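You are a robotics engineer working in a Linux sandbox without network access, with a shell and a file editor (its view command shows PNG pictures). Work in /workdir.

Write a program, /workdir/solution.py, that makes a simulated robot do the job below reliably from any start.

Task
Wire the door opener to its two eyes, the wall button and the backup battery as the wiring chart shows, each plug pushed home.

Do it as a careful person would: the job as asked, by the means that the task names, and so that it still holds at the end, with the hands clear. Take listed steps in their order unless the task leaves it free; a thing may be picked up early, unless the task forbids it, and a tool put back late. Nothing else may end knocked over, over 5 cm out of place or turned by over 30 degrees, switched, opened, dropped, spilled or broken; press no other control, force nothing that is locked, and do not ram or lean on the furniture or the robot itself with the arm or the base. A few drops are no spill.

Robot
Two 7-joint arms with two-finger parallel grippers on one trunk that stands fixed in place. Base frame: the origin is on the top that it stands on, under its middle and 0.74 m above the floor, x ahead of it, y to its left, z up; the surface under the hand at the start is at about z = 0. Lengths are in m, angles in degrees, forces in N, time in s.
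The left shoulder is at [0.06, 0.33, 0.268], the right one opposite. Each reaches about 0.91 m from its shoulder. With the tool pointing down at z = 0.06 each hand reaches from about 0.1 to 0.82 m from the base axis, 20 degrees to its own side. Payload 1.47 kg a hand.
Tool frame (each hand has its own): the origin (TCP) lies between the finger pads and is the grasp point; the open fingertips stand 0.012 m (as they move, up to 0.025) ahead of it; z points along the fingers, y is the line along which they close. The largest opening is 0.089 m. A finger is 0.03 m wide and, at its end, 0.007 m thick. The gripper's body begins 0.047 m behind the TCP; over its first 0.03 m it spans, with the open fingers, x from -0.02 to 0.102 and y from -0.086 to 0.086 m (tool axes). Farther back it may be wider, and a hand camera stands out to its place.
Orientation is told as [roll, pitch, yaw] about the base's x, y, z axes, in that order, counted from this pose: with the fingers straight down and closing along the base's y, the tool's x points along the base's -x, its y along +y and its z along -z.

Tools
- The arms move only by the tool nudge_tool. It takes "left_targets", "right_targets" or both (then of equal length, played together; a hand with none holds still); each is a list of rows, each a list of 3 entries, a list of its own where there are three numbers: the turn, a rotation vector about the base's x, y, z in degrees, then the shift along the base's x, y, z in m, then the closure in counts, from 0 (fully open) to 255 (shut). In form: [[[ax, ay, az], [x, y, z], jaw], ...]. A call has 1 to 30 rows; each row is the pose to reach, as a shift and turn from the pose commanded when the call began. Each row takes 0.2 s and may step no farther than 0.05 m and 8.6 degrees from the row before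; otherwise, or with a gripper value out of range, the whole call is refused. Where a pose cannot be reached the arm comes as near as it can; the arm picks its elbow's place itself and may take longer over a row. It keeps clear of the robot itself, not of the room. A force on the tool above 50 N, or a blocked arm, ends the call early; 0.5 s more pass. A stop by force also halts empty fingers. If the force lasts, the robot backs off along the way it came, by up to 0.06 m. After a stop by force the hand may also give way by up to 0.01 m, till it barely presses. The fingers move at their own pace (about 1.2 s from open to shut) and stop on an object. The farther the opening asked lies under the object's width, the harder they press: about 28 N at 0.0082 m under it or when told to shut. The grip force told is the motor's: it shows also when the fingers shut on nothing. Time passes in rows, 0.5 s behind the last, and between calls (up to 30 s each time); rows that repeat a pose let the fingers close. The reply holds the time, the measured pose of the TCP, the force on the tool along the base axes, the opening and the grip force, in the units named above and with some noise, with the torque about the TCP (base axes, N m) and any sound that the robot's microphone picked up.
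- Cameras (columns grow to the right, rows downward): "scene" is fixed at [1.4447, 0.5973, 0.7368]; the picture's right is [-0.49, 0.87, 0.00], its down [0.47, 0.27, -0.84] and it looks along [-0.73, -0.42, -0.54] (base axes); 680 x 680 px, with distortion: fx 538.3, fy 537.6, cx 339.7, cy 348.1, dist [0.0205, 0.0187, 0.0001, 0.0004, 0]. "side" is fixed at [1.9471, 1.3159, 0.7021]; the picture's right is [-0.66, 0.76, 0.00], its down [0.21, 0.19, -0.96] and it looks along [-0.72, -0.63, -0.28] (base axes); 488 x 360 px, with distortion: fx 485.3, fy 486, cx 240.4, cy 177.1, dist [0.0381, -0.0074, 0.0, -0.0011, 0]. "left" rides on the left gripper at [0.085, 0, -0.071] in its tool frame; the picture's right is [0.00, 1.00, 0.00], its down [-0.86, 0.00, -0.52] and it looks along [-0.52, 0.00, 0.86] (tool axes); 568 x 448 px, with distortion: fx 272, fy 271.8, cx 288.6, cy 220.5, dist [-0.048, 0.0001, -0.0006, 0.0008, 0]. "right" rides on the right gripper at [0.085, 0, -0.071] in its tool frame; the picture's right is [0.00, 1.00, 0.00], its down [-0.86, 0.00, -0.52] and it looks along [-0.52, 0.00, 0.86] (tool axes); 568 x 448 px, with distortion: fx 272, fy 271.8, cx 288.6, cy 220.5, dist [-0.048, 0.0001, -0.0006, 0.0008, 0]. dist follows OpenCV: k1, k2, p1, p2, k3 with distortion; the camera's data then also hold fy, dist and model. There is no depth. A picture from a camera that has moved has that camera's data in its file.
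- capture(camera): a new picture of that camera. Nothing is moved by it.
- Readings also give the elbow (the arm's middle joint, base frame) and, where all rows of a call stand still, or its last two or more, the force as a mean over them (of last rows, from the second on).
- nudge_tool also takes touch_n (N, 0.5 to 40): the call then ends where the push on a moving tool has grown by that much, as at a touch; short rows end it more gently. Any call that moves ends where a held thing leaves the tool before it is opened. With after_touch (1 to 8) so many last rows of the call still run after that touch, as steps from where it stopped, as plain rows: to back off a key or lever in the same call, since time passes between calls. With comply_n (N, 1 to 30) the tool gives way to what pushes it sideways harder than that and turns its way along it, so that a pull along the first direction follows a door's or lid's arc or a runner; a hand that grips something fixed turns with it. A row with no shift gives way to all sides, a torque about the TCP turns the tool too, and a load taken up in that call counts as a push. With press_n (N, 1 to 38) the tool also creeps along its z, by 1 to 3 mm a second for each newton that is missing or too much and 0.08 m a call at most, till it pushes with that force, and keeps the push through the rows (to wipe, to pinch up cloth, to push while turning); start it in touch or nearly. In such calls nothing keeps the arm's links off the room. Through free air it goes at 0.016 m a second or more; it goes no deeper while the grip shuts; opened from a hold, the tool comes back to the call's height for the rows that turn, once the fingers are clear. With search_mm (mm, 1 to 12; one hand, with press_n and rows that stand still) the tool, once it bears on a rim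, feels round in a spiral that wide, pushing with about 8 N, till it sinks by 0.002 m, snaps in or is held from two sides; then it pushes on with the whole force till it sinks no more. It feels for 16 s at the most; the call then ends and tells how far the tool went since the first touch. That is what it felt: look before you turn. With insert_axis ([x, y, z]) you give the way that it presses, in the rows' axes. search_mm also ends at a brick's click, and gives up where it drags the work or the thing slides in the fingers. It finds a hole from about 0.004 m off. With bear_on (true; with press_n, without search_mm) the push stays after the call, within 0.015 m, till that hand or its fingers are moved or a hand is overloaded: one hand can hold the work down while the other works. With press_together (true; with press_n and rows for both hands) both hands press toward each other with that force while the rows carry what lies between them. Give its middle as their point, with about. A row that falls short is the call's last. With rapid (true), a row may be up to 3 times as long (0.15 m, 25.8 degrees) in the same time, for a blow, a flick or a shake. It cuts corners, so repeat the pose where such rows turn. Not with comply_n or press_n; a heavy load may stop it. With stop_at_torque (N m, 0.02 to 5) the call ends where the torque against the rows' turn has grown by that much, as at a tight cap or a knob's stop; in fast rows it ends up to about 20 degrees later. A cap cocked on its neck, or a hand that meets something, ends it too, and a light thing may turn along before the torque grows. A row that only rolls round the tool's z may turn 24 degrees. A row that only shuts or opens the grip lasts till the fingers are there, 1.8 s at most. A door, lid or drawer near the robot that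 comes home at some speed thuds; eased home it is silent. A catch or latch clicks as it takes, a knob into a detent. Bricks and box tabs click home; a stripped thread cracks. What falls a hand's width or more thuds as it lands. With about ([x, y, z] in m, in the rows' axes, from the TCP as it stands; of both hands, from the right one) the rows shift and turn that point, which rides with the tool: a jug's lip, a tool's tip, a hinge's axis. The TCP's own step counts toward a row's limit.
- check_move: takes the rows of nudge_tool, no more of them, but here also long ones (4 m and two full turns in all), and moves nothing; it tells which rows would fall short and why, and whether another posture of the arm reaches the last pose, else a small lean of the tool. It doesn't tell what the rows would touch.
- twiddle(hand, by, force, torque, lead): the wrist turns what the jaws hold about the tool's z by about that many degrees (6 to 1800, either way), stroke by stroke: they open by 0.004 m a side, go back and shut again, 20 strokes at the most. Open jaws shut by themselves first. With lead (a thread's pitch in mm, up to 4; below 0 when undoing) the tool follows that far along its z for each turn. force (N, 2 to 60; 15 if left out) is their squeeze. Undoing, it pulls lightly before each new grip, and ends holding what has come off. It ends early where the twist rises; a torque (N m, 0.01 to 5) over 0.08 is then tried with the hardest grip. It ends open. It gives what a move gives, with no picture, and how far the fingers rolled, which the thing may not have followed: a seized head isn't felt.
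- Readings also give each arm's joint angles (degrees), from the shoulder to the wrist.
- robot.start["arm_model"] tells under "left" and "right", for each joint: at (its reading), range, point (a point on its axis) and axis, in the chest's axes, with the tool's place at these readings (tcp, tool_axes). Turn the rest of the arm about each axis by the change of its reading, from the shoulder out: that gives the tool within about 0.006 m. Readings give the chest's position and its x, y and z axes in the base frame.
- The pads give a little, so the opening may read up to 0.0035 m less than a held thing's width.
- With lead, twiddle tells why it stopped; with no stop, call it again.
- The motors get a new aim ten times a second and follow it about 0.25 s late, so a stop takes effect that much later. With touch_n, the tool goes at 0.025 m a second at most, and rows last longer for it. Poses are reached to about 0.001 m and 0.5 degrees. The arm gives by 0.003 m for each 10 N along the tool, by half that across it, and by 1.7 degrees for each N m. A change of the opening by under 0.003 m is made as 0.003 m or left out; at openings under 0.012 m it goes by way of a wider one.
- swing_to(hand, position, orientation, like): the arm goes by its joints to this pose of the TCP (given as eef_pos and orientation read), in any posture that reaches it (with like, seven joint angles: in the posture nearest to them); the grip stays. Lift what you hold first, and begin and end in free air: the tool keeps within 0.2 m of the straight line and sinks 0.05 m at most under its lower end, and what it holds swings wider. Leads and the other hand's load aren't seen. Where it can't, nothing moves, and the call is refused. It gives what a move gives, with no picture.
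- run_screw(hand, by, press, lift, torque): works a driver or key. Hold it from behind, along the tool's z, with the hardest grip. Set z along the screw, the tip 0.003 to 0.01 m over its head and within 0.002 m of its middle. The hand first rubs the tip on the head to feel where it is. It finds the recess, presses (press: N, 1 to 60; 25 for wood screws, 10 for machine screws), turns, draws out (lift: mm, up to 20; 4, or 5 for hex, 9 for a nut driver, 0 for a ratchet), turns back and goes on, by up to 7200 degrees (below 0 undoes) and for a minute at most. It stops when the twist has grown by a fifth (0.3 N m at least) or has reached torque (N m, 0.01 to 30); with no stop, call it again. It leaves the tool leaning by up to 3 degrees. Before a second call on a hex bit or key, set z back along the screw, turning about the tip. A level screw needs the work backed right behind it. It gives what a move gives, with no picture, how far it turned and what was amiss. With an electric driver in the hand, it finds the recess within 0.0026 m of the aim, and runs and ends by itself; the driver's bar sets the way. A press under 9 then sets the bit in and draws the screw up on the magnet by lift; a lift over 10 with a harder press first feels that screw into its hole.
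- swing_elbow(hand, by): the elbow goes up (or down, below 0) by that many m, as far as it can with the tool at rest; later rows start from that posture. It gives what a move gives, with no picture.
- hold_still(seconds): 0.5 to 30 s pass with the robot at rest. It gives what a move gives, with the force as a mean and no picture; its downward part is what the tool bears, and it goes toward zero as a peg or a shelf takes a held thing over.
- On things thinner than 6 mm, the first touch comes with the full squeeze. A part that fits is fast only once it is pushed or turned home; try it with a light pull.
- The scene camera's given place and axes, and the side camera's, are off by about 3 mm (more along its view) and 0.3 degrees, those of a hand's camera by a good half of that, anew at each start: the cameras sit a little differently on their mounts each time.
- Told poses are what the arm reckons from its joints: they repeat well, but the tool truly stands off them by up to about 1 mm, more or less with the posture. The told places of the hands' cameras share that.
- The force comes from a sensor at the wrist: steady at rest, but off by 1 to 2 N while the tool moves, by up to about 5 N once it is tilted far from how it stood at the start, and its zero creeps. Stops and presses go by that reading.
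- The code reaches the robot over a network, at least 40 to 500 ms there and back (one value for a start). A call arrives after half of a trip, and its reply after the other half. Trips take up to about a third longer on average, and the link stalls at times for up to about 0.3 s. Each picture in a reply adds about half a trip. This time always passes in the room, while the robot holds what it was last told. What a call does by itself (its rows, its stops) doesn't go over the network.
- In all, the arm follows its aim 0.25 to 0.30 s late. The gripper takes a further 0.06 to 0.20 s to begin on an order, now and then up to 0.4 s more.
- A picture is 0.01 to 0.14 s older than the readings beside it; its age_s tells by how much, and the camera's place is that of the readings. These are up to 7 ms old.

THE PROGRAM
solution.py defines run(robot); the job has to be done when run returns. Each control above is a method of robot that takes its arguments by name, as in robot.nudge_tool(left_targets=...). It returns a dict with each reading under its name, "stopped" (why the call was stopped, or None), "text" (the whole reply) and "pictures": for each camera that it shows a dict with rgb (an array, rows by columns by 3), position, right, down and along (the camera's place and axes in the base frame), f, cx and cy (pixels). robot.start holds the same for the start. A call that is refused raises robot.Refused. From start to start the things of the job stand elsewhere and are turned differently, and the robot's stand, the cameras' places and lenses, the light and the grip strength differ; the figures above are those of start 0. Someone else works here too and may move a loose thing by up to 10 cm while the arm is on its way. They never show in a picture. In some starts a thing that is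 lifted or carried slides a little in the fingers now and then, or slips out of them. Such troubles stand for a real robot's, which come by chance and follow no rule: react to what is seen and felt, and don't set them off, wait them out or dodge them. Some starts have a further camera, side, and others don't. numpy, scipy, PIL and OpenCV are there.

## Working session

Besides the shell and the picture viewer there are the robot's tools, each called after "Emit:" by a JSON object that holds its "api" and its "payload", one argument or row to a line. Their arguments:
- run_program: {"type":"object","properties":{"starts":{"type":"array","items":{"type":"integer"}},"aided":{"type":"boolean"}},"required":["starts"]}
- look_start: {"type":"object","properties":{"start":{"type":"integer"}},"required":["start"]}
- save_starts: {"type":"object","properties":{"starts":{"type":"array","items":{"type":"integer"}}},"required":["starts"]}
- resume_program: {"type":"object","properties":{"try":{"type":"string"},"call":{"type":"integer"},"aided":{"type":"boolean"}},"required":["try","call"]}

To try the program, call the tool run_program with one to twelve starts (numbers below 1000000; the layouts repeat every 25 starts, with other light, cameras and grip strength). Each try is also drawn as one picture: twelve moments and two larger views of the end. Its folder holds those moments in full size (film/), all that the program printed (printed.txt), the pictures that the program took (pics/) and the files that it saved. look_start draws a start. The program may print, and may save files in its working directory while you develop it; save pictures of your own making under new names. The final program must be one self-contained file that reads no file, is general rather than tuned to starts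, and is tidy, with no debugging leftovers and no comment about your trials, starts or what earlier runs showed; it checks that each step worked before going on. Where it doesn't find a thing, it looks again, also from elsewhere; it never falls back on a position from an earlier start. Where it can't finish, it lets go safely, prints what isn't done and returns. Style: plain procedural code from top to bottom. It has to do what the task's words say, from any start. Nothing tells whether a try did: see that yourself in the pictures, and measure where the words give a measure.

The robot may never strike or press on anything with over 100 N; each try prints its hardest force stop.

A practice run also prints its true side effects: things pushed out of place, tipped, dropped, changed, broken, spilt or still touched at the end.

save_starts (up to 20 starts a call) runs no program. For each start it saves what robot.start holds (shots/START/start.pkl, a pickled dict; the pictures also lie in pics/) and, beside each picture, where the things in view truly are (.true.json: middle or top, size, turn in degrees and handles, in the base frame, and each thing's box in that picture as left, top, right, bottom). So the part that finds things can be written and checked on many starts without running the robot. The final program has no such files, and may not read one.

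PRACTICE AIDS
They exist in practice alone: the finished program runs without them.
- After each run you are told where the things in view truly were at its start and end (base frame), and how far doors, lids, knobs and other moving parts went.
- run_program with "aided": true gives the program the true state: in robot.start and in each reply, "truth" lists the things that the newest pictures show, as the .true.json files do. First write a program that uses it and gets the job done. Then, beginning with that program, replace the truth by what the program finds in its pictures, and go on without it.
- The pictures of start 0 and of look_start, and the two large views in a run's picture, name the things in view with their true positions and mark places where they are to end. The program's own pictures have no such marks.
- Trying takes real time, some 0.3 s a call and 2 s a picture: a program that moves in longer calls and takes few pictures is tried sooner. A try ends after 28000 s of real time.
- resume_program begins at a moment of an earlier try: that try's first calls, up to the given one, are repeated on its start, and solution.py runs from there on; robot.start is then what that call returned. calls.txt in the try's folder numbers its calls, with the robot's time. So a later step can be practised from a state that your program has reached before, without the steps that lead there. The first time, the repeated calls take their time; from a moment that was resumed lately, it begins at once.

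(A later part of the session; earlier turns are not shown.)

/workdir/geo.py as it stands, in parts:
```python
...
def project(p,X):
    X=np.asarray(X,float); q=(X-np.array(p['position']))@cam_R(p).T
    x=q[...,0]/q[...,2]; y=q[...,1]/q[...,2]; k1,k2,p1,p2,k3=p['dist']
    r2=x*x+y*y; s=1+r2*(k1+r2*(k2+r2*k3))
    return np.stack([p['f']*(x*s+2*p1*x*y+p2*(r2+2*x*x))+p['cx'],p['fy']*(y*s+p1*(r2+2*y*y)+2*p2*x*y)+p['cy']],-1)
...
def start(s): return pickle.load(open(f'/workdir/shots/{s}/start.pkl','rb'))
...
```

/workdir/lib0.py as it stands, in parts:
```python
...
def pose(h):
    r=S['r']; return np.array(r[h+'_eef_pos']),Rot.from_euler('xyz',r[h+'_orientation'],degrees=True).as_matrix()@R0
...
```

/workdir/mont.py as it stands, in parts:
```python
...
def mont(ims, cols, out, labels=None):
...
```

```bash
cd /workdir; d=$(ls -d runs/* | tail -1); echo $d; cut -c1-330 $d/printed.txt | grep -v "^move"
```

```text
runs/005_start0
 0.0  [0.3064, 0.3914, 0.431] [0.0, 0.0, 0.0] [0.0, 0.0, 0.0] 0.0888
swing 2.4  [0.3065, 0.3913, 0.431] [0.0, 0.0, 0.0] [-0.1, 0.0, 0.1] 0.0888
swing 4.9  [0.4499, 0.2796, 0.1493] [-0.2, -15.0, -90.1] [0.4, 0.0, 0.0] 0.0888
aim 0 0 is [ 0.5  4.4 -0.8]
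    -> [ 0.3 -1.5 -0.6] [-0.2, -0.1, 0.0] stopped in row 5 (le False
aim 1 0 is [1.5 4.1 0.1]
    -> [ 1.   0.2 -0.3] [0.7, 0.4, -0.1] stopped in row 5 (le False
aim 1.7 0 is [ 1.7  4.3 -0.3]
    -> [ 1.9  0.6 -0.2] [0.4, 0.6, -0.3] stopped in row 5 (le False
aim 2.4 0 is [2.4 3.9 0.6]
    -> [2.4 0.3 0.4] [0.2, 0.6, -0.3] stopped in row 5 (le False
aim -1.7 0 is [-2.4  4.5  0.2]
    -> [-1.2 -1.4  0.4] [1.8, -0.1, 0.0] stopped in row 5 (le False
aim 0 1.5 is [0.7 3.5 1.2]
    -> [-0.1 -7.6  0.7] [-1.5, -0.9, -2.2] stopped in row 7 (le False
aim 0 2.3 is [0.7 4.2 2.4]
    -> [-0.5 -6.2  1.1] [0.0, 0.5, -0.6] stopped in row 7 (le False
aim 0 -1.5 is [ 0.1  4.1 -1.5]
    -> [ 0.1 -0.9 -1.2] [0.3, -0.1, -0.1] stopped in row 6 (le False
aim 0 -2.3 is [ 0.3  4.3 -3.1]
    -> [-0.1  0.3 -3.1] [0.7, 0.4, -0.1] stopped in row 5 (le False
aim 3.2 1.5 is [3.6 4.5 1.3]
    -> [3.6 0.2 1.8] [0.1, 0.8, -0.1] stopped in row 5 (le False
search 91.7 stopped in row 3 (left hand): it sank and bears again, or is [0.3776, 0.1812, 0.0742] [0.0, -14.6, -89.7] [2.3, 0.6, -2.0] 0.0152
      ['the left tool went since the first touch: [-0.0039, -0.0102, -0.0006]'] ['left_mean force', 'right_mean force', "left joints allow a turn about the tool's z of", 'the left tool went since the first touch', 'stopped in row 3 (left hand)']
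    -> [-0.4 -9.8  1.5]
press 95.2  [0.3772, 0.1765, 0.0737] [-0.2, -13.5, -88.8] [-0.1, 29.8, 1.8] 0.0152
      ['heard: snap'] ['left_mean force', 'right_mean force', "left joints allow a turn about the tool's z of", 'heard']
hold 96.5  [0.3773, 0.1765, 0.0736] [-0.2, -13.5, -88.8] [0.0, 29.9, 1.6] 0.0152
pull 98.0  [0.3773, 0.1765, 0.0736] [-0.2, -13.5, -88.8] [0.0, 29.7, 1.6] 0.0152
pull 99.6  [0.3773, 0.1765, 0.0736] [-0.2, -13.6, -88.9] [-0.6, 26.9, 1.7] 0.0152
pull 101.1  [0.3773, 0.1765, 0.0736] [-0.2, -13.6, -88.9] [0.4, 24.8, 0.9] 0.0152
[('y', [0.378, 0.168, 0.051], -179.0, 88)]
open 103.6  [0.3774, 0.1766, 0.0735] [-0.2, -13.7, -89.0] [0.7, -0.1, 0.3] 0.0281
up 105.1  [0.3771, 0.1768, 0.1542] [0.3, -14.6, -89.6] [0.0, 0.0, 0.1] 0.0281
aim 0 0 is [0.9 3.7 0. ]
    -> [ 0.3 -2.2 -0.3] [0.3, 0.6, 0.0] stopped in row 7 (le False
aim 1 0 is [0.3 3.2 0. ]
    -> [ 0.5 -2.3 -0.3] [0.2, 0.4, 0.3] stopped in row 7 (le False
aim 1.7 0 is [ 1.7  3.9 -0.7]
    -> [ 2.5 -0.7  0.2] [0.3, 0.3, 0.2] stopped in row 6 (le False
aim 2.4 0 is [2.6 4.5 0. ]
    -> [ 2.4 -0.9 -0.1] [-0.2, 0.2, 0.0] stopped in row 7 (le False
aim -1.7 0 is [-2.   4.  -0.2]
    -> [-0.4 -4.6  0.3] [0.2, 5.6, 0.2]  False
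aim 0 1.5 is [-0.1  3.7  1.2]
    -> [-0.7 -4.3  0.1] [-0.4, -1.6, -0.2] stopped in row 7 (le False
aim 0 2.3 is [0.2 3.2 2.8]
    -> [ 0.4 -1.5  1.5] [-0.1, -0.9, -1.3] stopped in row 6 (le False
aim 0 -1.5 is [ 0.3  3.3 -1.4]
    -> [ 0.2 -1.5 -1.6] [-0.1, 0.6, 0.5] stopped in row 6 (le False
aim 0 -2.3 is [ 0.4  3.6 -2.8]
    -> [ 0.2 -1.2 -1.9] [0.0, 0.3, 0.7] stopped in row 7 (le False
aim 3.2 1.5 is [2.8 4.5 1.5]
    -> [ 3.6 -0.5  2. ] [0.7, 0.7, 0.3] stopped in row 7 (le False
search 197.4 stopped in row 3 (left hand): it sank and bears again, or is [0.7541, 0.1772, 0.0741] [-1.6, -13.9, -89.6] [0.3, 1.2, 0.3] 0.0149
      ['the left tool went since the first touch: [-0.0035, -0.0104, -0.0005]', 'heard: snap'] ['left_mean force', 'right_mean force', "left joints allow a turn about the tool's z of", 'the left tool went since the first touch', 'heard', 'stopped in row 3 (left hand)']
    -> [  0.1 -10.8   1.2]
press 200.9  [0.7547, 0.1762, 0.0745] [-2.3, -11.9, -89.0] [-11.8, 29.5, 5.7] 0.0152
hold 202.3  [0.7546, 0.1761, 0.0745] [-2.4, -11.9, -89.0] [-11.9, 29.6, 5.8] 0.0152
pull 204.0  [0.7546, 0.1761, 0.0745] [-2.3, -11.9, -89.0] [-10.1, 28.4, 5.1] 0.0152
pull 205.6  [0.7546, 0.1761, 0.0744] [-2.3, -12.0, -89.0] [-10.7, 28.6, 5.5] 0.0152
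pull 207.1  [0.7546, 0.1761, 0.0744] [-2.3, -12.0, -89.0] [-10.8, 27.3, 5.5] 0.0152
[('r', [0.754, 0.17, 0.051], -180.0, 87), ('y', [0.378, 0.168, 0.05], -179.0, 89)]
open 210.0  [0.7541, 0.177, 0.0745] [-2.3, -12.1, -89.0] [0.2, -0.3, 0.2] 0.0281
up 211.5  [0.7547, 0.1632, 0.1523] [-2.0, -13.3, -89.6] [0.2, 0.4, -0.4] 0.0281
aim 0 0 is [-0.6  3.7 -0.7]
    -> [-0.1 -7.2  0. ] [-1.2, 4.8, 1.3]  False
aim 1 0 is [ 1.   4.1 -0.5]
    -> [ 1.5  0.9 -0.6] [0.2, 0.8, 0.0] stopped in row 6 (le False
aim 1.7 0 is [2.3 3.7 0.2]
    -> [1.8 0.6 0.4] [0.6, 0.6, 0.4] stopped in row 5 (le False
aim 2.4 0 is [2.2 4.5 0. ]
    -> [ 2.6  0.8 -0.1] [0.7, 0.8, 0.6] stopped in row 6 (le False
aim -1.7 0 is [-1.8  3.5  0.2]
    -> [-0.4 -7.1 -0.1] [2.0, 4.1, -1.4]  False
aim 0 1.5 is [0.  4.2 1.3]
    -> [-0.6 -7.4  0.4] [-1.2, 4.6, -0.3]  False
aim 0 2.3 is [-0.5  3.7  2.4]
    -> [-0.5 -7.3  1. ] [-1.3, 4.4, -0.7]  False
aim 0 -1.5 is [ 0.6  3.7 -1.8]
    -> [ 0.3  0.6 -1.8] [0.6, 0.4, 0.0] stopped in row 6 (le False
aim 0 -2.3 is [-0.3  3.6 -2.8]
    -> [ 0.3  0.5 -2.8] [0.8, 0.4, 0.4] stopped in row 5 (le False
aim 3.2 1.5 is [3.3 4.  1.2]
    -> [3.1 0.5 1.4] [0.4, 0.5, 0.3] stopped in row 6 (le False
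search 303.1 stopped in row 3 (left hand): it sank and bears again, or is [0.5384, 0.1779, 0.0735] [-0.3, -14.5, -89.4] [0.6, 0.5, 0.2] 0.0152
      ['the left tool went since the first touch: [-0.004, -0.0149, -0.0003]', 'heard: snap'] ['left_mean force', 'right_mean force', "left joints allow a turn about the tool's z of", 'the left tool went since the first touch', 'heard', 'stopped in row 3 (left hand)']
    -> [ -0.6 -14.1   0.9]
press 306.5  [0.539, 0.1757, 0.0728] [-0.9, -15.6, -88.8] [-6.4, 28.0, 4.4] 0.0152
hold 307.9  [0.539, 0.1757, 0.0728] [-0.9, -15.5, -88.8] [-6.8, 30.3, 4.1] 0.0152
pull 309.4  [0.5385, 0.1757, 0.0728] [0.0, -15.6, -89.1] [-5.2, 26.3, 4.0] 0.0152
pull 311.0  [0.5387, 0.1757, 0.0728] [-0.3, -15.6, -89.0] [-7.2, 27.9, 3.2] 0.0152
pull 312.5  [0.5385, 0.1757, 0.0727] [0.1, -15.6, -89.2] [-7.7, 27.7, 3.1] 0.0152
[('r', [0.754, 0.17, 0.051], -180.0, 87), ('y', [0.378, 0.168, 0.05], 179.0, 90), ('g', [0.539, 0.167, 0.05], -180.0, 90)]
open 315.0  [0.5382, 0.1758, 0.0726] [0.2, -15.6, -89.3] [0.6, -0.2, 0.1] 0.0281
up 316.5  [0.5385, 0.1748, 0.1502] [-0.2, -13.8, -89.2] [1.4, 8.4, -5.1] 0.0277
```

```bash
cd /workdir; cat > t5.py <<'E'
from geo import *; from mont import *
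np.set_printoptions(precision=4,suppress=True)
R0=np.diag([-1.,1,-1])
ims=[]
for s in range(25):
    d=start(s)
    for h in ('left','right'):
        p=d['pictures'][h]; R=Rot.from_euler('xyz',d[h+'_orientation'],degrees=True).as_matrix()@R0
        if s<4: print(s,h,(p['position']-d[h+'_eef_pos'])@R,p['along']@R,p['right']@R,p['f'],p['cx'],p['cy'],p['dist'])
        if h=='left' and s<8:
            q=dict(p); q['position']=(p['position']-d[h+'_eef_pos'])@R
            for k in ('right','down','along'): q[k]=p[k]@R
            k=4
            im=cv2.resize((255*(p['rgb'][:,:,::-1]/255.)**.6).astype(np.uint8),None,fx=k,fy=k,interpolation=cv2.INTER_CUBIC)
            for sg in (1,-1):
              for L in ([(.015,.0444,.012),(.015,.051,.012),(.015,.051,0.0),(.013,.0575,0),(.013,.0575,-.02)],[(.015,.0444,.012),(-.015,.0444,.012),(-.015,.0444,-.026)]):
                u=(project(q,np.array(L)*[1,sg,1])+.5)*k-.5
                cv2.polylines(im,[(u*8).astype(np.int32)],False,(0,255,0),1,cv2.LINE_AA,3)
            ims.append(im[255*k:420*k,375*k:485*k])
mont(ims,4,'v/a.png')
E
python3 t5.py
```

```text
0 left [ 0.086   0.     -0.0711] [-0.5169 -0.0013  0.856 ] [0.0011 1.     0.0021] 272.0 288.6 220.5 [-0.048   0.0001 -0.0006  0.0008  0.    ]
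0 right [ 0.0853  0.0011 -0.0707] [-0.5176 -0.0013  0.8556] [0.0016 1.     0.0026] 272.0 288.6 220.5 [-0.048   0.0001 -0.0006  0.0008  0.    ]
1 left [ 0.0857 -0.0002 -0.071 ] [-0.5184  0.0009  0.8551] [0.0025 1.     0.0005] 272.0 288.6 220.5 [-0.048   0.0001 -0.0006  0.0008  0.    ]
1 right [ 0.0853  0.0009 -0.0707] [-0.5178 -0.0006  0.8555] [0.0021 1.     0.002 ] 272.0 288.6 220.5 [-0.048   0.0001 -0.0006  0.0008  0.    ]
2 left [ 0.0861 -0.0003 -0.071 ] [-0.5187 -0.0012  0.855 ] [0.0006 1.     0.0017] 272.0 288.6 220.5 [-0.048   0.0001 -0.0006  0.0008  0.    ]
2 right [ 0.0856  0.0008 -0.0706] [-0.5185 -0.001   0.8551] [-0.0002  1.      0.0009] 272.0 288.6 220.5 [-0.048   0.0001 -0.0006  0.0008  0.    ]
3 left [ 0.086  -0.0005 -0.071 ] [-0.5166 -0.001   0.8562] [-0.0003  1.      0.001 ] 272.0 288.6 220.5 [-0.048   0.0001 -0.0006  0.0008  0.    ]
3 right [ 0.0851  0.0011 -0.0701] [-0.5165 -0.0016  0.8563] [0.0003 1.     0.0021] 272.0 288.6 220.5 [-0.048   0.0001 -0.0006  0.0008  0.    ]
```

View /workdir/v/a.png

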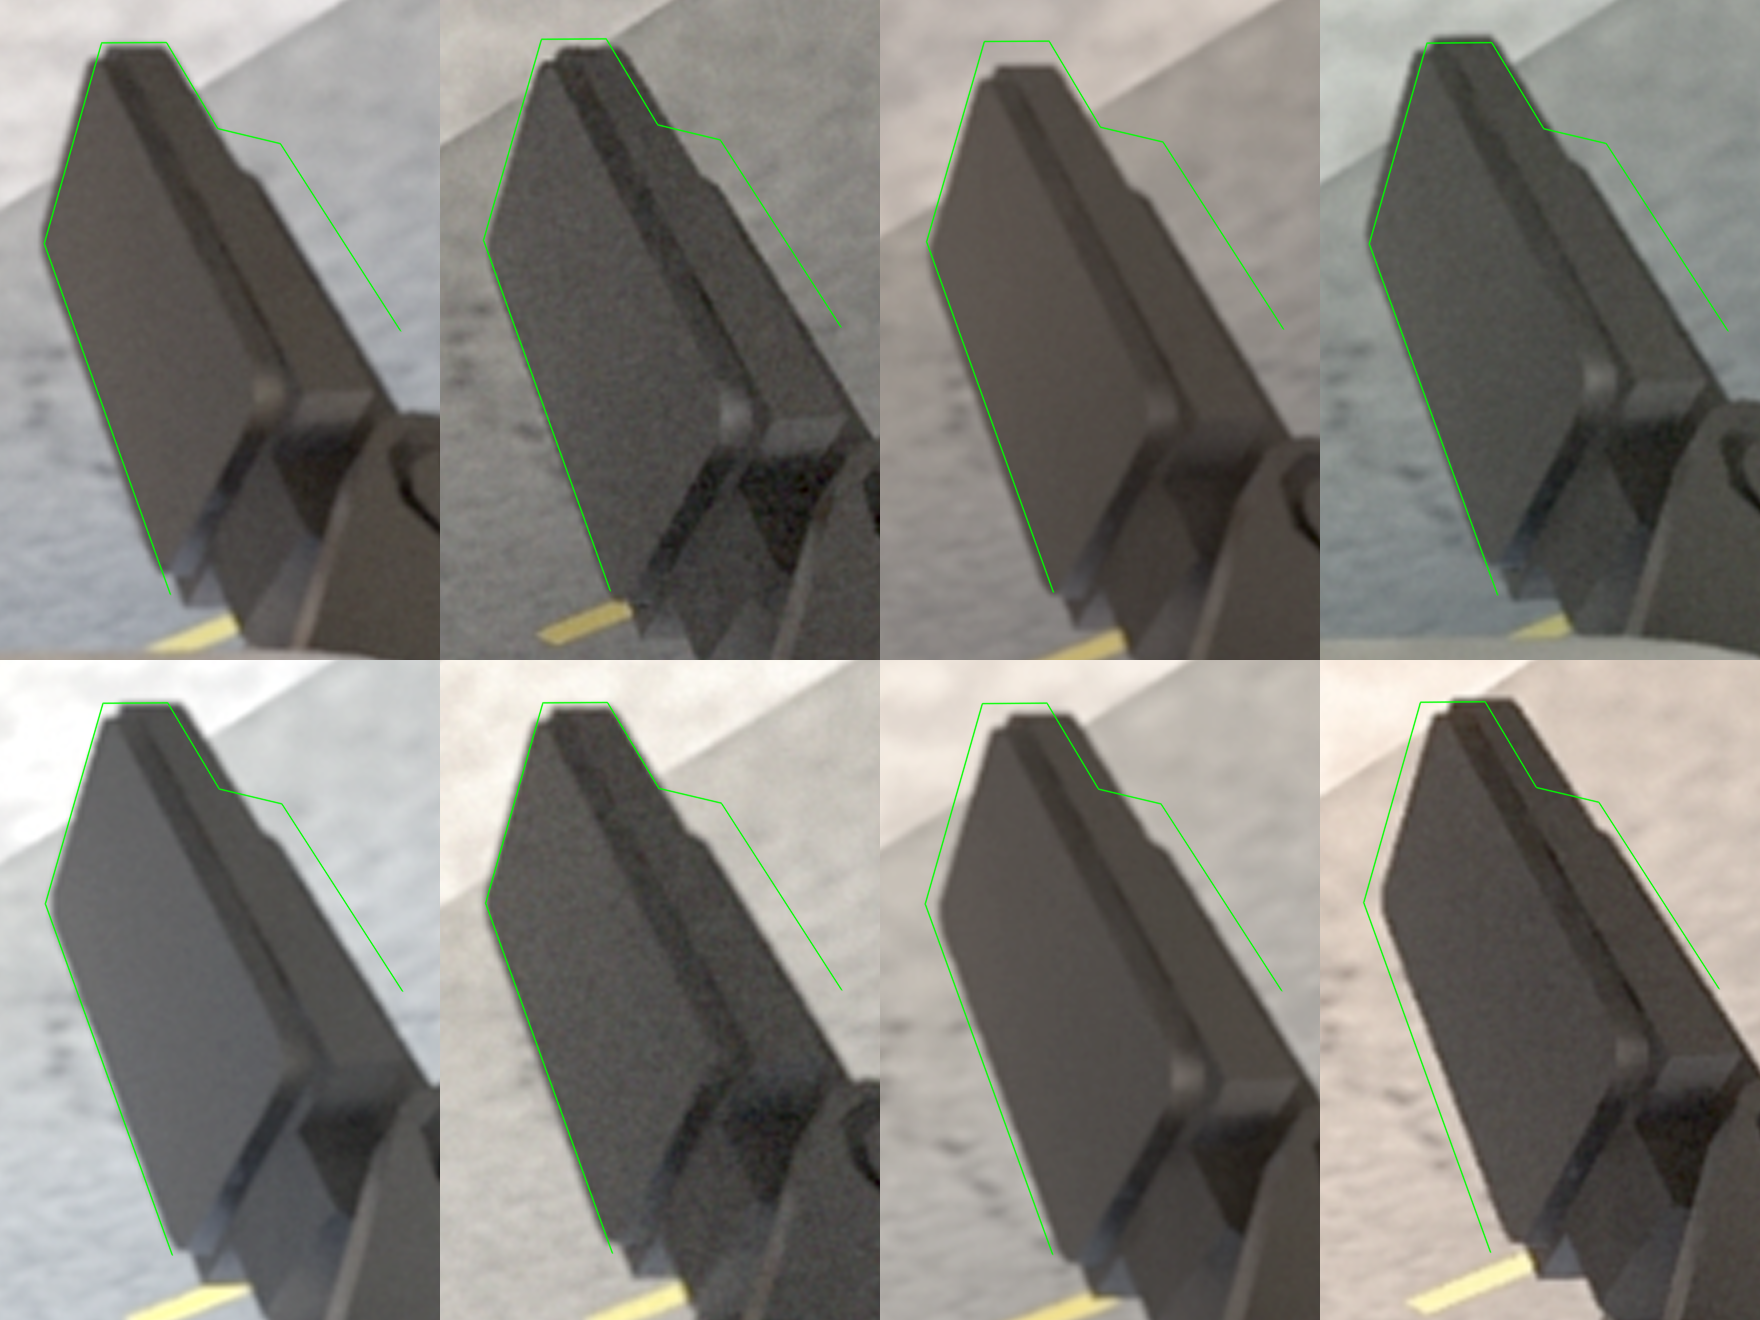

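```bash
cd /workdir; cat > t6.py <<'E'
from geo import *
np.set_printoptions(precision=2,suppress=True,linewidth=200)
def wb(rgb):
    f=rgb.astype(np.float32); s=f[::4,::4].reshape(-1,3); m=s.max(1)
    ok=(m>70)&(m<245)&(m-s.min(1)<0.3*m)
    g=np.median(s[ok]/s[ok].mean(1,keepdims=True),0)
    return f/g,g,np.median(m[ok])
for s in range(25):
    d=start(s); out=''
    for h in ('left',):
        p=d['pictures'][h]; f,g,L=wb(p['rgb']); hsv=cv2.cvtColor(f/255,cv2.COLOR_RGB2HSV)
        T=[t for t in json.load(open(f'shots/{s}/pics/000_{h}.true.json'))['things'] if 'plug' in t['name']]
        for t in T:
            u=project(p,np.array(t['centre'])+[0,0,.004]).round().astype(int)
            if not(3<u[0]<565 and 3<u[1]<445): continue
            P=hsv[u[1]-2:u[1]+3,u[0]-2:u[0]+3].reshape(-1,3); P=P[np.argsort(-P[:,1])[:10]]
            H=np.median((P[:,0]+60)%360-60)
            out+=f" {t['name'][0]}{H:4.0f}/{np.median(P[:,1]):.2f}/{np.median(P[:,2]):.2f}"
    p=d['pictures']['right']; f,g2,L2=wb(p['rgb']); hsv=cv2.cvtColor(f/255,cv2.COLOR_RGB2HSV)
    u=project(p,[.3,.04,.012]).round().astype(int); P=np.median(hsv[u[1]-3:u[1]+4,u[0]-3:u[0]+4].reshape(-1,3),0) if 0<u[1]<440 and 0<u[0]<560 else 0
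    print(s,g,int(L),out,'cork',P)
E
python3 t6.py
```

```text
0 [1.05 1.   0.96] 153  o  20/0.70/0.87 o  21/0.65/0.85 r   2/0.64/0.77 r   4/0.63/0.88 y  49/0.67/0.90 y  49/0.65/0.95 g 118/0.45/0.70 g 121/0.52/0.66 cork [34.91  0.45  0.76]
1 [1.04 1.01 0.95] 120  o  23/0.60/0.87 o  23/0.61/0.87 r   1/0.63/0.78 r   1/0.60/0.78 y  49/0.62/0.88 y  51/0.63/0.89 g 129/0.45/0.69 g 128/0.55/0.58 cork [34.41  0.36  0.85]
2 [1.08 1.   0.92] 143  o  21/0.79/0.68 o  21/0.73/0.76 r   3/0.73/0.56 r   2/0.69/0.59 y  51/0.61/0.89 y  50/0.61/0.90 g 127/0.52/0.57 g 126/0.57/0.57 cork [34.83  0.4   0.77]
3 [1.01 1.03 0.96] 118  o  22/0.72/0.89 o  21/0.66/0.92 r   2/0.59/0.80 r   2/0.61/0.84 y  46/0.71/0.92 y  48/0.79/0.93 g 125/0.48/0.67 cork [35.4   0.4   0.74]
4 [0.99 1.01 1.  ] 172  o  23/0.67/1.00 o  23/0.68/0.98 r   2/0.62/0.97 r   4/0.61/1.00 y  56/0.61/1.01 y  50/0.69/1.01 g 121/0.44/0.73 g 126/0.52/0.65 cork [34.42  0.41  0.8 ]
5 [1.02 1.01 0.97] 147  o  20/0.78/0.68 o  20/0.75/0.75 r   1/0.71/0.60 r   1/0.65/0.72 y  46/0.77/0.71 y  48/0.69/0.94 g 127/0.45/0.67 g 128/0.51/0.64 cork [34.91  0.42  0.64]
6 [1.06 1.   0.94] 157  o  21/0.67/0.89 o  23/0.04/0.16 r   2/0.58/0.85 r   2/0.62/0.86 y  47/0.72/0.93 y  48/0.79/0.94 g 125/0.51/0.67 g 125/0.56/0.67 cork [34.25  0.41  0.84]
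7 [1.04 0.99 0.96] 147  o  21/0.83/0.56 o  21/0.82/0.66 r   2/0.70/0.60 r   2/0.66/0.74 y  47/0.75/0.90 y  47/0.80/0.89 g 126/0.52/0.56 cork [34.63  0.42  0.6 ]
8 [1.01 1.02 0.98] 157  o  21/0.74/0.78 o  21/0.68/0.84 r   1/0.60/0.60 r   2/0.63/0.77 y  47/0.68/0.93 y  49/0.66/0.96 g 126/0.55/0.64 cork [34.31  0.42  0.72]
9 [1.09 1.   0.9 ] 176  o  37/0.28/0.91 o  24/0.64/0.91 r  -0/0.61/0.85 r   2/0.64/0.86 y  58/0.63/0.91 y  54/0.66/0.91 g 126/0.47/0.69 g 126/0.55/0.62 cork 0
10 [1.07 0.99 0.94] 156  o  20/0.60/0.90 o  22/0.67/0.90 r   1/0.60/0.80 r   2/0.62/0.80 y  50/0.60/0.93 y  49/0.75/0.89 g 125/0.45/0.64 g 126/0.55/0.60 cork [34.24  0.41  0.74]
11 [1.07 1.01 0.92] 145  o  22/0.73/0.79 o  22/0.66/0.88 r   1/0.67/0.70 r   2/0.64/0.74 y  49/0.61/0.91 y  49/0.60/0.92 g 123/0.42/0.69 g 125/0.52/0.62 cork [34.72  0.4   0.72]
12 [1.04 1.   0.96] 171  o  28/0.34/0.96 o  27/0.46/0.96 r   3/0.61/0.91 r   3/0.65/0.93 y  61/0.50/0.97 y  56/0.60/0.96 g 124/0.48/0.69 g 129/0.53/0.60 cork [34.08  0.48  0.7 ]
13 [1.   0.99 1.01] 149  o  20/0.79/0.69 o  19/0.76/0.70 r   0/0.70/0.58 r   1/0.67/0.65 y  47/0.73/0.83 y  47/0.68/0.93 g 126/0.52/0.57 cork [221.6    0.04   0.56]
14 [1.03 1.   0.98] 129  o  17/0.56/0.80 o  18/0.66/0.77 r  -1/0.61/0.72 r   1/0.65/0.66 y  47/0.73/0.83 y  48/0.77/0.86 g 126/0.51/0.57 g 126/0.56/0.56 cork [33.79  0.45  0.56]
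15 [1.06 0.99 0.94] 140  o  21/0.71/0.85 o  21/0.71/0.86 r   1/0.64/0.73 r   2/0.64/0.76 y  47/0.73/0.85 y  47/0.71/0.89 g 124/0.46/0.63 g 124/0.54/0.54 cork [34.39  0.41  0.68]
16 [1.07 1.01 0.92] 155  o  21/0.61/0.84 o  22/0.69/0.82 r   2/0.68/0.68 r   2/0.63/0.77 y  49/0.66/0.87 y  49/0.67/0.90 g 124/0.51/0.63 g 123/0.56/0.63 cork [35.06  0.44  0.82]
17 [1.05 1.01 0.94] 160  o  22/0.83/0.66 o  22/0.74/0.80 r   3/0.69/0.72 r   2/0.60/0.78 y  48/0.69/0.92 y  49/0.72/0.94 g 126/0.55/0.64 cork [34.07  0.42  0.72]
18 [1.07 1.   0.92] 129  o  24/0.65/0.90 o  23/0.61/0.91 r   1/0.64/0.77 r  -1/0.54/0.84 y  48/0.63/0.90 y  51/0.65/0.93 g 129/0.48/0.68 cork [34.58  0.37  0.86]
19 [1.06 1.   0.93] 135  o  22/0.64/0.87 o  22/0.62/0.90 r   1/0.63/0.76 r   1/0.57/0.80 y  48/0.65/0.89 y  51/0.59/0.91 g 128/0.46/0.67 g 128/0.54/0.66 cork [35.46  0.36  0.8 ]
20 [1.15 1.   0.86] 148  o  22/0.78/0.68 o  22/0.67/0.79 r   1/0.58/0.80 r   0/0.55/0.84 y  52/0.63/0.83 y  54/0.60/0.87 g 128/0.49/0.69 g 128/0.54/0.68 cork 0
21 [1.11 0.99 0.9 ] 183  o  22/0.81/0.53 o  10/0.06/0.20 r  -1/0.64/0.57 r   0/0.61/0.63 y  50/0.73/0.79 y  50/0.76/0.78 g 132/0.61/0.49 g 132/0.63/0.50 cork [34.87  0.41  0.79]
22 [1.06 1.01 0.93] 142  o  21/0.88/0.55 o  21/0.87/0.54 r   3/0.78/0.49 r   3/0.72/0.58 y  47/0.71/0.87 y  47/0.80/0.88 g 126/0.58/0.57 cork [34.77  0.44  0.54]
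23 [1.03 0.99 0.98] 160  o  22/0.63/0.97 o 236/0.09/0.19 r   3/0.64/0.80 r   3/0.63/0.84 y  51/0.69/0.97 y  48/0.79/0.97 g 127/0.57/0.64 cork [35.16  0.42  0.72]
24 [1.08 0.99 0.93] 125  o  22/0.64/0.90 o  22/0.59/0.91 r   1/0.54/0.41 r   1/0.62/0.75 y  52/0.56/0.93 y  52/0.61/0.92 g 125/0.53/0.64 g 126/0.57/0.64 cork [34.69  0.38  0.83]
```

```bash
cd /workdir; python3 -c "
from geo import *; from mont import *
ims=[cv2.resize(start(s)['pictures']['left']['rgb'][150:400,150:380,::-1],None,fx=2,fy=2,interpolation=cv2.INTER_CUBIC) for s in (9,12,21,4)]
mont(ims,4,'v/a.png',(9,12,21,4))
for s in (9,12):
  p=start(s)['pictures']['left']
  for t in json.load(open(f'shots/{s}/pics/000_left.true.json'))['things']:
    if t['name'] in('orange plug','yellow plug'):
      u=project(p,np.array(t['centre'])+[0,0,.004]).round().astype(int); print(s,t['name'],p['rgb'][u[1],u[0]-2:u[0]+3:2].tolist(),p['rgb'][u[1]+12,u[0]].tolist())
"
```

```text
9 orange plug [[255, 223, 177], [253, 226, 182], [254, 229, 186]] [255, 255, 235]
9 orange plug [[240, 147, 94], [238, 151, 99], [239, 154, 106]] [195, 182, 173]
9 yellow plug [[255, 227, 77], [255, 228, 80], [255, 232, 83]] [153, 126, 115]
9 yellow plug [[255, 218, 76], [255, 220, 77], [255, 223, 80]] [164, 154, 145]
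12 orange plug [[247, 218, 195], [252, 221, 196], [252, 218, 191]] [235, 226, 218]
12 orange plug [[244, 195, 159], [248, 196, 158], [248, 195, 158]] [224, 215, 206]
12 yellow plug [[246, 228, 138], [238, 224, 140], [232, 220, 142]] [221, 210, 201]
12 yellow plug [[241, 217, 110], [238, 216, 114], [232, 210, 114]] [182, 175, 171]
```

View /workdir/v/a.png

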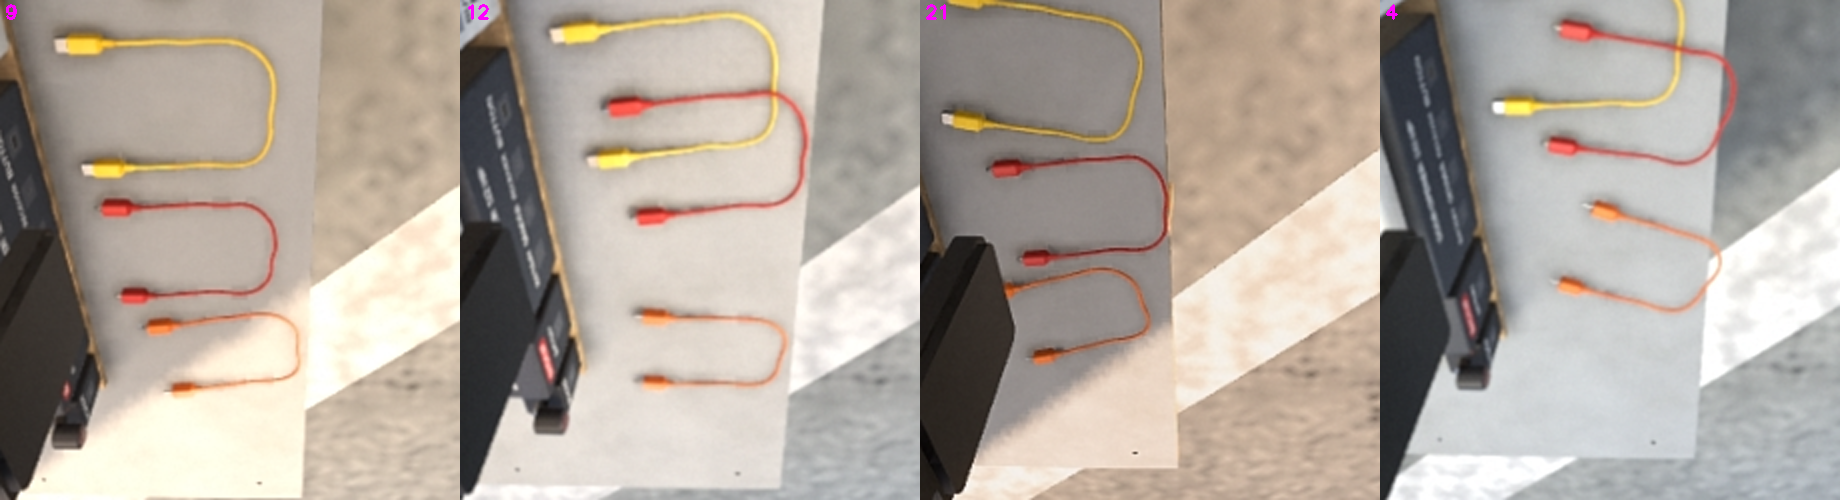

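```bash
cd /workdir; mkdir -p src; cat > src/a_head.py <<'E'
"""Wire the door opener: eight plugs, each picked from the table and pushed into its socket.

Everything is reckoned in the board's frame: the origin lies on the table under the middle of
the opener's front, x runs along that front, y points out of it and z is up. A plug's frame has
its origin in the middle of the shoulder that seats on the socket and y toward the cable, so a
plug that is home stands unturned at its socket. A pose is a pair (position, rotation matrix).
"""
import itertools

import cv2
import numpy as np
from scipy import ndimage
from scipy.spatial.transform import Rotation

# ---------------------------------------------------------------- the things of the job

# Sockets: place along the front and kind of connector.
SOCKETS = {
    "receiver eye": (-0.281, "jack"),
    "wall button": (-0.188, "modular"),
    "opener BUTTON": (-0.081, "modular"),
    "opener RECEIVER": (-0.027, "jack"),
    "opener SENDER": (0.027, "jack"),
    "opener BATTERY": (0.081, "barrel"),
    "backup battery": (0.188, "barrel"),
    "sender eye": (0.281, "jack"),
}
# The wiring chart.
CHART = {
    "orange": ("opener SENDER", "sender eye"),
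    "red": ("opener BATTERY", "backup battery"),
    "yellow": ("opener BUTTON", "wall button"),
    "green": ("opener RECEIVER", "receiver eye"),
}
SOCKET_Z = 0.050
TIP_LENGTH = {"jack": 0.014, "barrel": 0.010, "modular": 0.013}
HOLE = {"jack": (0.0040, 0.0040), "barrel": (0.0060, 0.0060), "modular": (0.0125, 0.0085)}
HUES = {"red": (-25, 11), "orange": (11, 38), "yellow": (38, 78), "green": (90, 170)}
PLUG_HALF = 0.0075
PLUG_LENGTH = 0.040
CABLE_LENGTH = 0.34

# The board and what stands on it, as boxes (x0, x1, y0, y1, z0, z1).
BOXES = np.array([
    (-0.330, 0.330, -0.180, 0.000, 0.000, 0.012),    # board
    (-0.125, 0.125, -0.160, 0.000, 0.012, 0.132),    # opener
    (-0.100, 0.100, -0.085, -0.015, 0.132, 0.162),   # lamp
    (0.143, 0.233, -0.070, 0.000, 0.012, 0.112),     # battery
    (-0.223, -0.153, -0.040, 0.002, 0.012, 0.132),   # wall button
    (0.254, 0.308, -0.045, 0.004, 0.012, 0.120),     # sender eye
    (-0.308, -0.254, -0.045, 0.004, 0.012, 0.120),   # receiver eye
])

# ---------------------------------------------------------------- the hand

TOOL_DOWN = np.diag([-1.0, 1.0, -1.0])
FULL_OPENING = 0.0888
FINGER_HALF = 0.015
FINGER_TIP = 0.0245
# Edges of an open finger as the hand's camera sees them (tool frame), with the finger to their right.
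FINGER_EDGES = np.array([
    [(0.0147, 0.0466, 0.0114), (0.0147, 0.0502, 0.0114)],
    [(0.0147, 0.0514, 0.0100), (0.0147, 0.0514, -0.0030)],
    [(-0.0120, 0.0444, 0.0114), (0.0110, 0.0444, 0.0114)],
    [(-0.0147, 0.0444, -0.0220), (-0.0147, 0.0444, 0.0080)],
])

STATE = {}


# ---------------------------------------------------------------- geometry

def turn(axis, degrees):
    return Rotation.from_euler(axis, degrees, degrees=True).as_matrix()


def unit(vectors):
    return vectors / (np.linalg.norm(vectors, axis=-1, keepdims=True) + 1e-12)


def wrap(degrees):
    return (degrees + 180.0) % 360.0 - 180.0


def place(pose, points):
    return np.asarray(points) @ pose[1].T + pose[0]


def chain(outer, inner):
    return place(outer, inner[0]), outer[1] @ inner[1]


def inverse(pose):
    return -pose[1].T @ pose[0], pose[1].T


def shifted(pose, shift):
    return pose[0] + shift, pose[1]


def posed(numbers):
    """The pose of (x, y, z, yaw, pitch, roll); a positive pitch raises a plug's cable end."""
    return np.array(numbers[:3], float), turn("ZXY", numbers[3:6])


def angles(rotation):
    return Rotation.from_matrix(rotation).as_euler("ZXY", degrees=True)


def corners(box):
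    return np.array(list(itertools.product(box[0:2], box[2:4], box[4:6])))


def grid(*axes):
    return np.stack(np.meshgrid(*axes, indexing="ij"), -1).astype(float)


def socket_point(name):
    return np.array([SOCKETS[name][0], 0.0, SOCKET_Z])


E
cat > src/b_pict.py <<'E'
# ---------------------------------------------------------------- pictures

def make_view(picture):
    """A picture with its camera, white-balanced and split into brightness and the leads' colours."""
    rgb = picture["rgb"].astype(np.float32)
    some = rgb[::4, ::4].reshape(-1, 3)
    top = some.max(1)
    plain = some[(top > 60) & (top < 245) & (top - some.min(1) < 0.3 * top)]
    if len(plain) > 200:
        rgb /= np.median(plain / plain.mean(1, keepdims=True), 0)
    hue, saturation, value = cv2.split(cv2.cvtColor(cv2.GaussianBlur(rgb, (0, 0), 0.6), cv2.COLOR_RGB2HSV))
    hue = (hue + 60) % 360 - 60
    glare = np.clip((picture["rgb"][..., 0].astype(np.float32) - 240) / 15, 0, 1)
    hue = np.where((hue > 0) & (hue < 80), hue * (1 - 0.14 * glare), hue)
    chroma = saturation * value
    axes = np.array([picture["right"], picture["down"], picture["along"]], float)
    view = {
        "camera": (np.array(picture["position"], float), Rotation.from_matrix(axes.T).as_matrix()),
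        "focal": np.array([picture["f"], picture.get("fy", picture["f"])]),
        "centre": np.array([picture["cx"], picture["cy"]]),
        "dist": np.array(picture.get("dist", np.zeros(5)), float),
        "grey": rgb.mean(2),
        "cork": ((hue > 26) & (hue < 44) & (saturation > 0.22) & (saturation < 0.62)).astype(np.float32),
        "open": np.ones(hue.shape, np.float32),
        "chroma": {},
        "mask": {},
    }
    view["rgb"] = picture["rgb"]  # DBG
    for colour, (low, high) in HUES.items():
        view["chroma"][colour] = chroma * ((hue > low) & (hue <= high))
        view["mask"][colour] = np.clip((view["chroma"][colour] / (value + 25) - 0.14) / 0.14, 0, 1)
    return view


def project(view, points):
    """Pixels of the points; those out of the lens's field land far outside the picture."""
    local = (np.asarray(points, float) - view["camera"][0]) @ view["camera"][1]
    depth = np.maximum(local[..., 2], 1e-3)
    x, y = local[..., 0] / depth, local[..., 1] / depth
    k1, k2, p1, p2, k3 = view["dist"][:5]
    r2 = np.minimum(x * x + y * y, 3.0)
    scale = 1 + r2 * (k1 + r2 * (k2 + r2 * k3))
    near = r2 < 3.0
    u = x * scale + near * (2 * p1 * x * y + p2 * (r2 + 2 * x * x))
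    v = y * scale + near * (2 * p2 * x * y + p1 * (r2 + 2 * y * y))
    pixels = np.stack([u, v], -1) * view["focal"] + view["centre"]
    return np.where(local[..., 2:] > 1e-3, np.clip(pixels, -4000, 4000), -4000.0)


def sample(image, pixels):
    flat = pixels.reshape(-1, 2)
    values = ndimage.map_coordinates(image, [flat[:, 1], flat[:, 0]], order=1, cval=0.0)
    return values.reshape(pixels.shape[:-1])


def cast(view, points, height):
    """Where the camera's rays through the points meet the level plane at that height."""
    eye = view["camera"][0]
    return eye + (points - eye) * ((height - eye[2]) / (points[..., 2:] - eye[2]))


def fill_hull(image, pixels, value):
    hull = cv2.convexHull(np.round(pixels * 16).astype(np.int32))
    cv2.fillConvexPoly(image, hull, value, cv2.LINE_8, 4)


def hide_hand(view, tool, opening):
    """Mark the part of a hand camera's picture that the hand itself covers."""
    tip = FINGER_TIP - 0.013 * (opening / FULL_OPENING) ** 3
    half = opening / 2
    parts = [corners((-0.017, 0.017, half - 0.001, half + 0.010, tip - 0.040, tip + 0.002)),
             corners((-0.017, 0.012, half - 0.001, half + 0.017, tip - 0.045, tip - 0.009)),
             np.vstack([corners((-0.015, 0.015, half, half + 0.020, tip - 0.050, tip - 0.033)),
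                        corners((-0.012, 0.012, half, half + 0.055, tip - 0.085, tip - 0.062))])]
    for part, side in itertools.product(parts, (1, -1)):
        fill_hull(view["open"], project(view, place(tool, part * (1, side, 1))), 0)
    body = project(view, place(tool, (0.033, 0.0, -0.044)))[1]
    view["open"][int(body) - 8:] = 0


def find_edges(image, pixels, normals, reach):
    """Along each normal, the offset in pixels and the height of the nearest strong fall in the image."""
    steps = np.arange(-reach - 1.0, reach + 1.01, 0.5)
    profile = sample(image, pixels[:, None] + steps[:, None] * normals[:, None])
    fall = -ndimage.gaussian_filter1d(profile, 1.6, axis=1, order=1, mode="nearest")
    best = np.argmax((fall * np.exp(-0.5 * (steps / reach) ** 2))[:, 2:-2], 1) + 2
    rows = np.arange(len(pixels))
    best = np.clip(best + np.argmax([fall[rows, best + k] for k in (-1, 0, 1)], 0) - 1, 1, len(steps) - 2)
    before, peak, after = (fall[rows, best + k] for k in (-1, 0, 1))
    bend = np.minimum(before - 2 * peak + after, -1e-6)
    return steps[best] + 0.5 * np.clip(0.5 * (before - after) / bend, -1, 1), peak


def robust_step(misses, guess, prior, spread, weights, scale):
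    """One Gauss-Newton step on the weighted misses (pixels), held toward the prior by its spread."""
    now = misses(guess)
    slopes = np.stack([(misses(guess + step) - now) / 0.01 for step in np.diag(spread * 0.01)], 1)
    weights = weights / (1 + (now / scale) ** 2) ** 2
    normal = slopes.T @ (slopes * weights[:, None]) + np.eye(len(guess))
    pull = slopes.T @ (weights * now) + (guess - prior) / spread
    return guess - np.linalg.solve(normal, pull) * spread


def mount_shift(views):
    """How far the hand's camera sits from its told place (tool frame), judged by the open fingers."""
    view = dict(views[0], camera=chain(inverse(views[0]["tool"]), views[0]["camera"]))
    bright = np.sort([v["grey"] / np.median(v["grey"]) for v in views], 0)[-1]
    dark = -np.sqrt(cv2.GaussianBlur(bright, (0, 0), 0.7))
    points, normals = [], []
    for (first, last), side in itertools.product(FINGER_EDGES, (1, -1)):
        line = np.linspace(first, last, 8) * (1, side, 1)
        along = unit(np.diff(project(view, line[[0, -1]]), axis=0))[0]
        points.append(line)
        normals.append(np.tile(side * np.array([along[1], -along[0]]), (8, 1)))
    points, normals = np.vstack(points), np.vstack(normals)
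    shift = np.zeros(3)
    for reach in (10, 8, 5, 3, 2):
        pixels = project(view, points - shift)
        offsets, falls = find_edges(dark, pixels, normals, reach)
        edges = pixels + offsets[:, None] * normals
        for _ in range(3):
            shift = robust_step(lambda s: ((project(view, points - s) - edges) * normals).sum(1), shift,
                                np.zeros(3), np.full(3, 0.002), np.clip(falls / 0.02, 0, 1), 0.6 * reach)
    STATE["dbg"] = (((project(view, points - shift) - edges) * normals).sum(1), falls)  # DBG
    return shift


E
cat > t7.py <<'E'
import pickle,sys
exec(open('src/a_head.py').read()+open('src/b_pict.py').read())
np.set_printoptions(precision=2,suppress=True,linewidth=200)
S=[];Rs=[]
for s in range(25):
    d=pickle.load(open(f'shots/{s}/start.pkl','rb'))
    for h in ('left','right'):
        v=make_view(d['pictures'][h]); v['tool']=(np.array(d[h+'_eef_pos']),turn('xyz',d[h+'_orientation'])@TOOL_DOWN)
        sh=mount_shift([v]); r,f=STATE['dbg']
        S.append(sh*1e3); Rs.append(np.median(r.reshape(8,8),1))
        if s<6: print(s,h,sh*1e3,Rs[-1],np.median(f.reshape(8,8),1)*100)
S=np.array(S);Rs=np.array(Rs)
for k in (0,1): print(S[k::2].mean(0),S[k::2].std(0),np.median(Rs[k::2],0),np.median(abs(Rs[k::2]-np.median(Rs[k::2],0)),0)*1.5)
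E
python3 t7.py
```

```text
0 left [-0.89  1.18  0.7 ] [-0.08  0.64 -0.43 -0.03 -0.63  0.22  0.04 -0.39] [9.38 2.51 8.47 8.62 8.45 2.21 6.2  7.94]
0 right [-0.32  0.29  3.26] [ 0.08  0.63 -0.26 -0.4  -0.49 -0.31  0.1   0.02] [8.57 7.52 8.53 7.28 7.55 4.95 7.6  9.66]
1 left [-3.22  1.8   3.84] [ 0.34  0.15 -0.87 -0.41 -0.31  0.2  -0.17 -0.57] [10.98  0.64  7.24  6.9   6.46  2.19  3.77 12.56]
1 right [ 0.95 -1.34 -1.26] [-0.01  0.55 -0.47 -0.67 -0.71 -0.21 -0.12 -0.51] [9.16 6.82 9.85 4.86 5.71 6.05 9.32 3.89]
2 left [0.78 0.54 1.75] [ 0.11  0.37 -0.58 -0.12 -0.45 -0.17 -0.05  0.06] [ 8.36 11.72  7.72 11.86  8.48  8.82  5.1   9.45]
2 right [ 0.49 -2.14 -0.49] [ 0.16  0.23 -0.33 -0.34 -0.31 -0.34 -0.05 -0.02] [7.99 6.77 7.86 6.49 7.12 4.88 7.68 8.89]
3 left [-1.87  1.26  0.35] [-0.1   0.54 -0.76  1.26 -0.56 -0.   -0.09 -0.15] [ 9.85  8.52  7.46  1.42  7.24 10.18  5.02 11.63]
3 right [-1.95 -0.33 -1.07] [ 0.01  0.68 -0.82 -0.68 -0.59 -0.22 -0.15 -0.51] [ 9.65  9.38 10.02  9.15  8.95  6.49  9.52 12.55]
4 left [-3.4   1.44  3.  ] [ 0.29  0.12 -0.66 -0.18 -0.32 -0.21 -0.03  0.09] [ 9.97  7.47  8.49 10.12  8.28  2.81  6.3   8.69]
4 right [-2.13  0.5   0.62] [ 0.43  0.07 -0.37 -0.56 -0.18 -0.54 -0.18 -0.03] [7.83 8.16 8.82 7.46 7.83 6.09 8.01 9.38]
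5 left [-2.01  1.51  2.16] [ 0.    0.35 -0.24 -0.22 -0.53  0.04  0.09 -0.15] [11.5   5.22 10.62  6.34  9.89 10.84  7.14  7.85]
5 right [-2.66  1.09  1.98] [-0.02  0.73 -0.39 -0.3  -0.57 -0.09 -0.04 -0.24] [8.13 7.29 6.97 8.08 6.77 5.89 7.96 8.76]
[-1.97  0.5   1.57] [1.51 0.95 1.9 ] [ 0.2   0.21 -0.66 -0.37 -0.4  -0.18 -0.08 -0.15] [0.27 0.23 0.34 0.41 0.17 0.26 0.09 0.18]
[-1.44 -0.62  1.04] [1.49 0.91 1.79] [ 0.28  0.2  -0.47 -0.5  -0.34 -0.4  -0.14 -0.13] [0.23 0.29 0.23 0.26 0.2  0.22 0.18 0.16]
```

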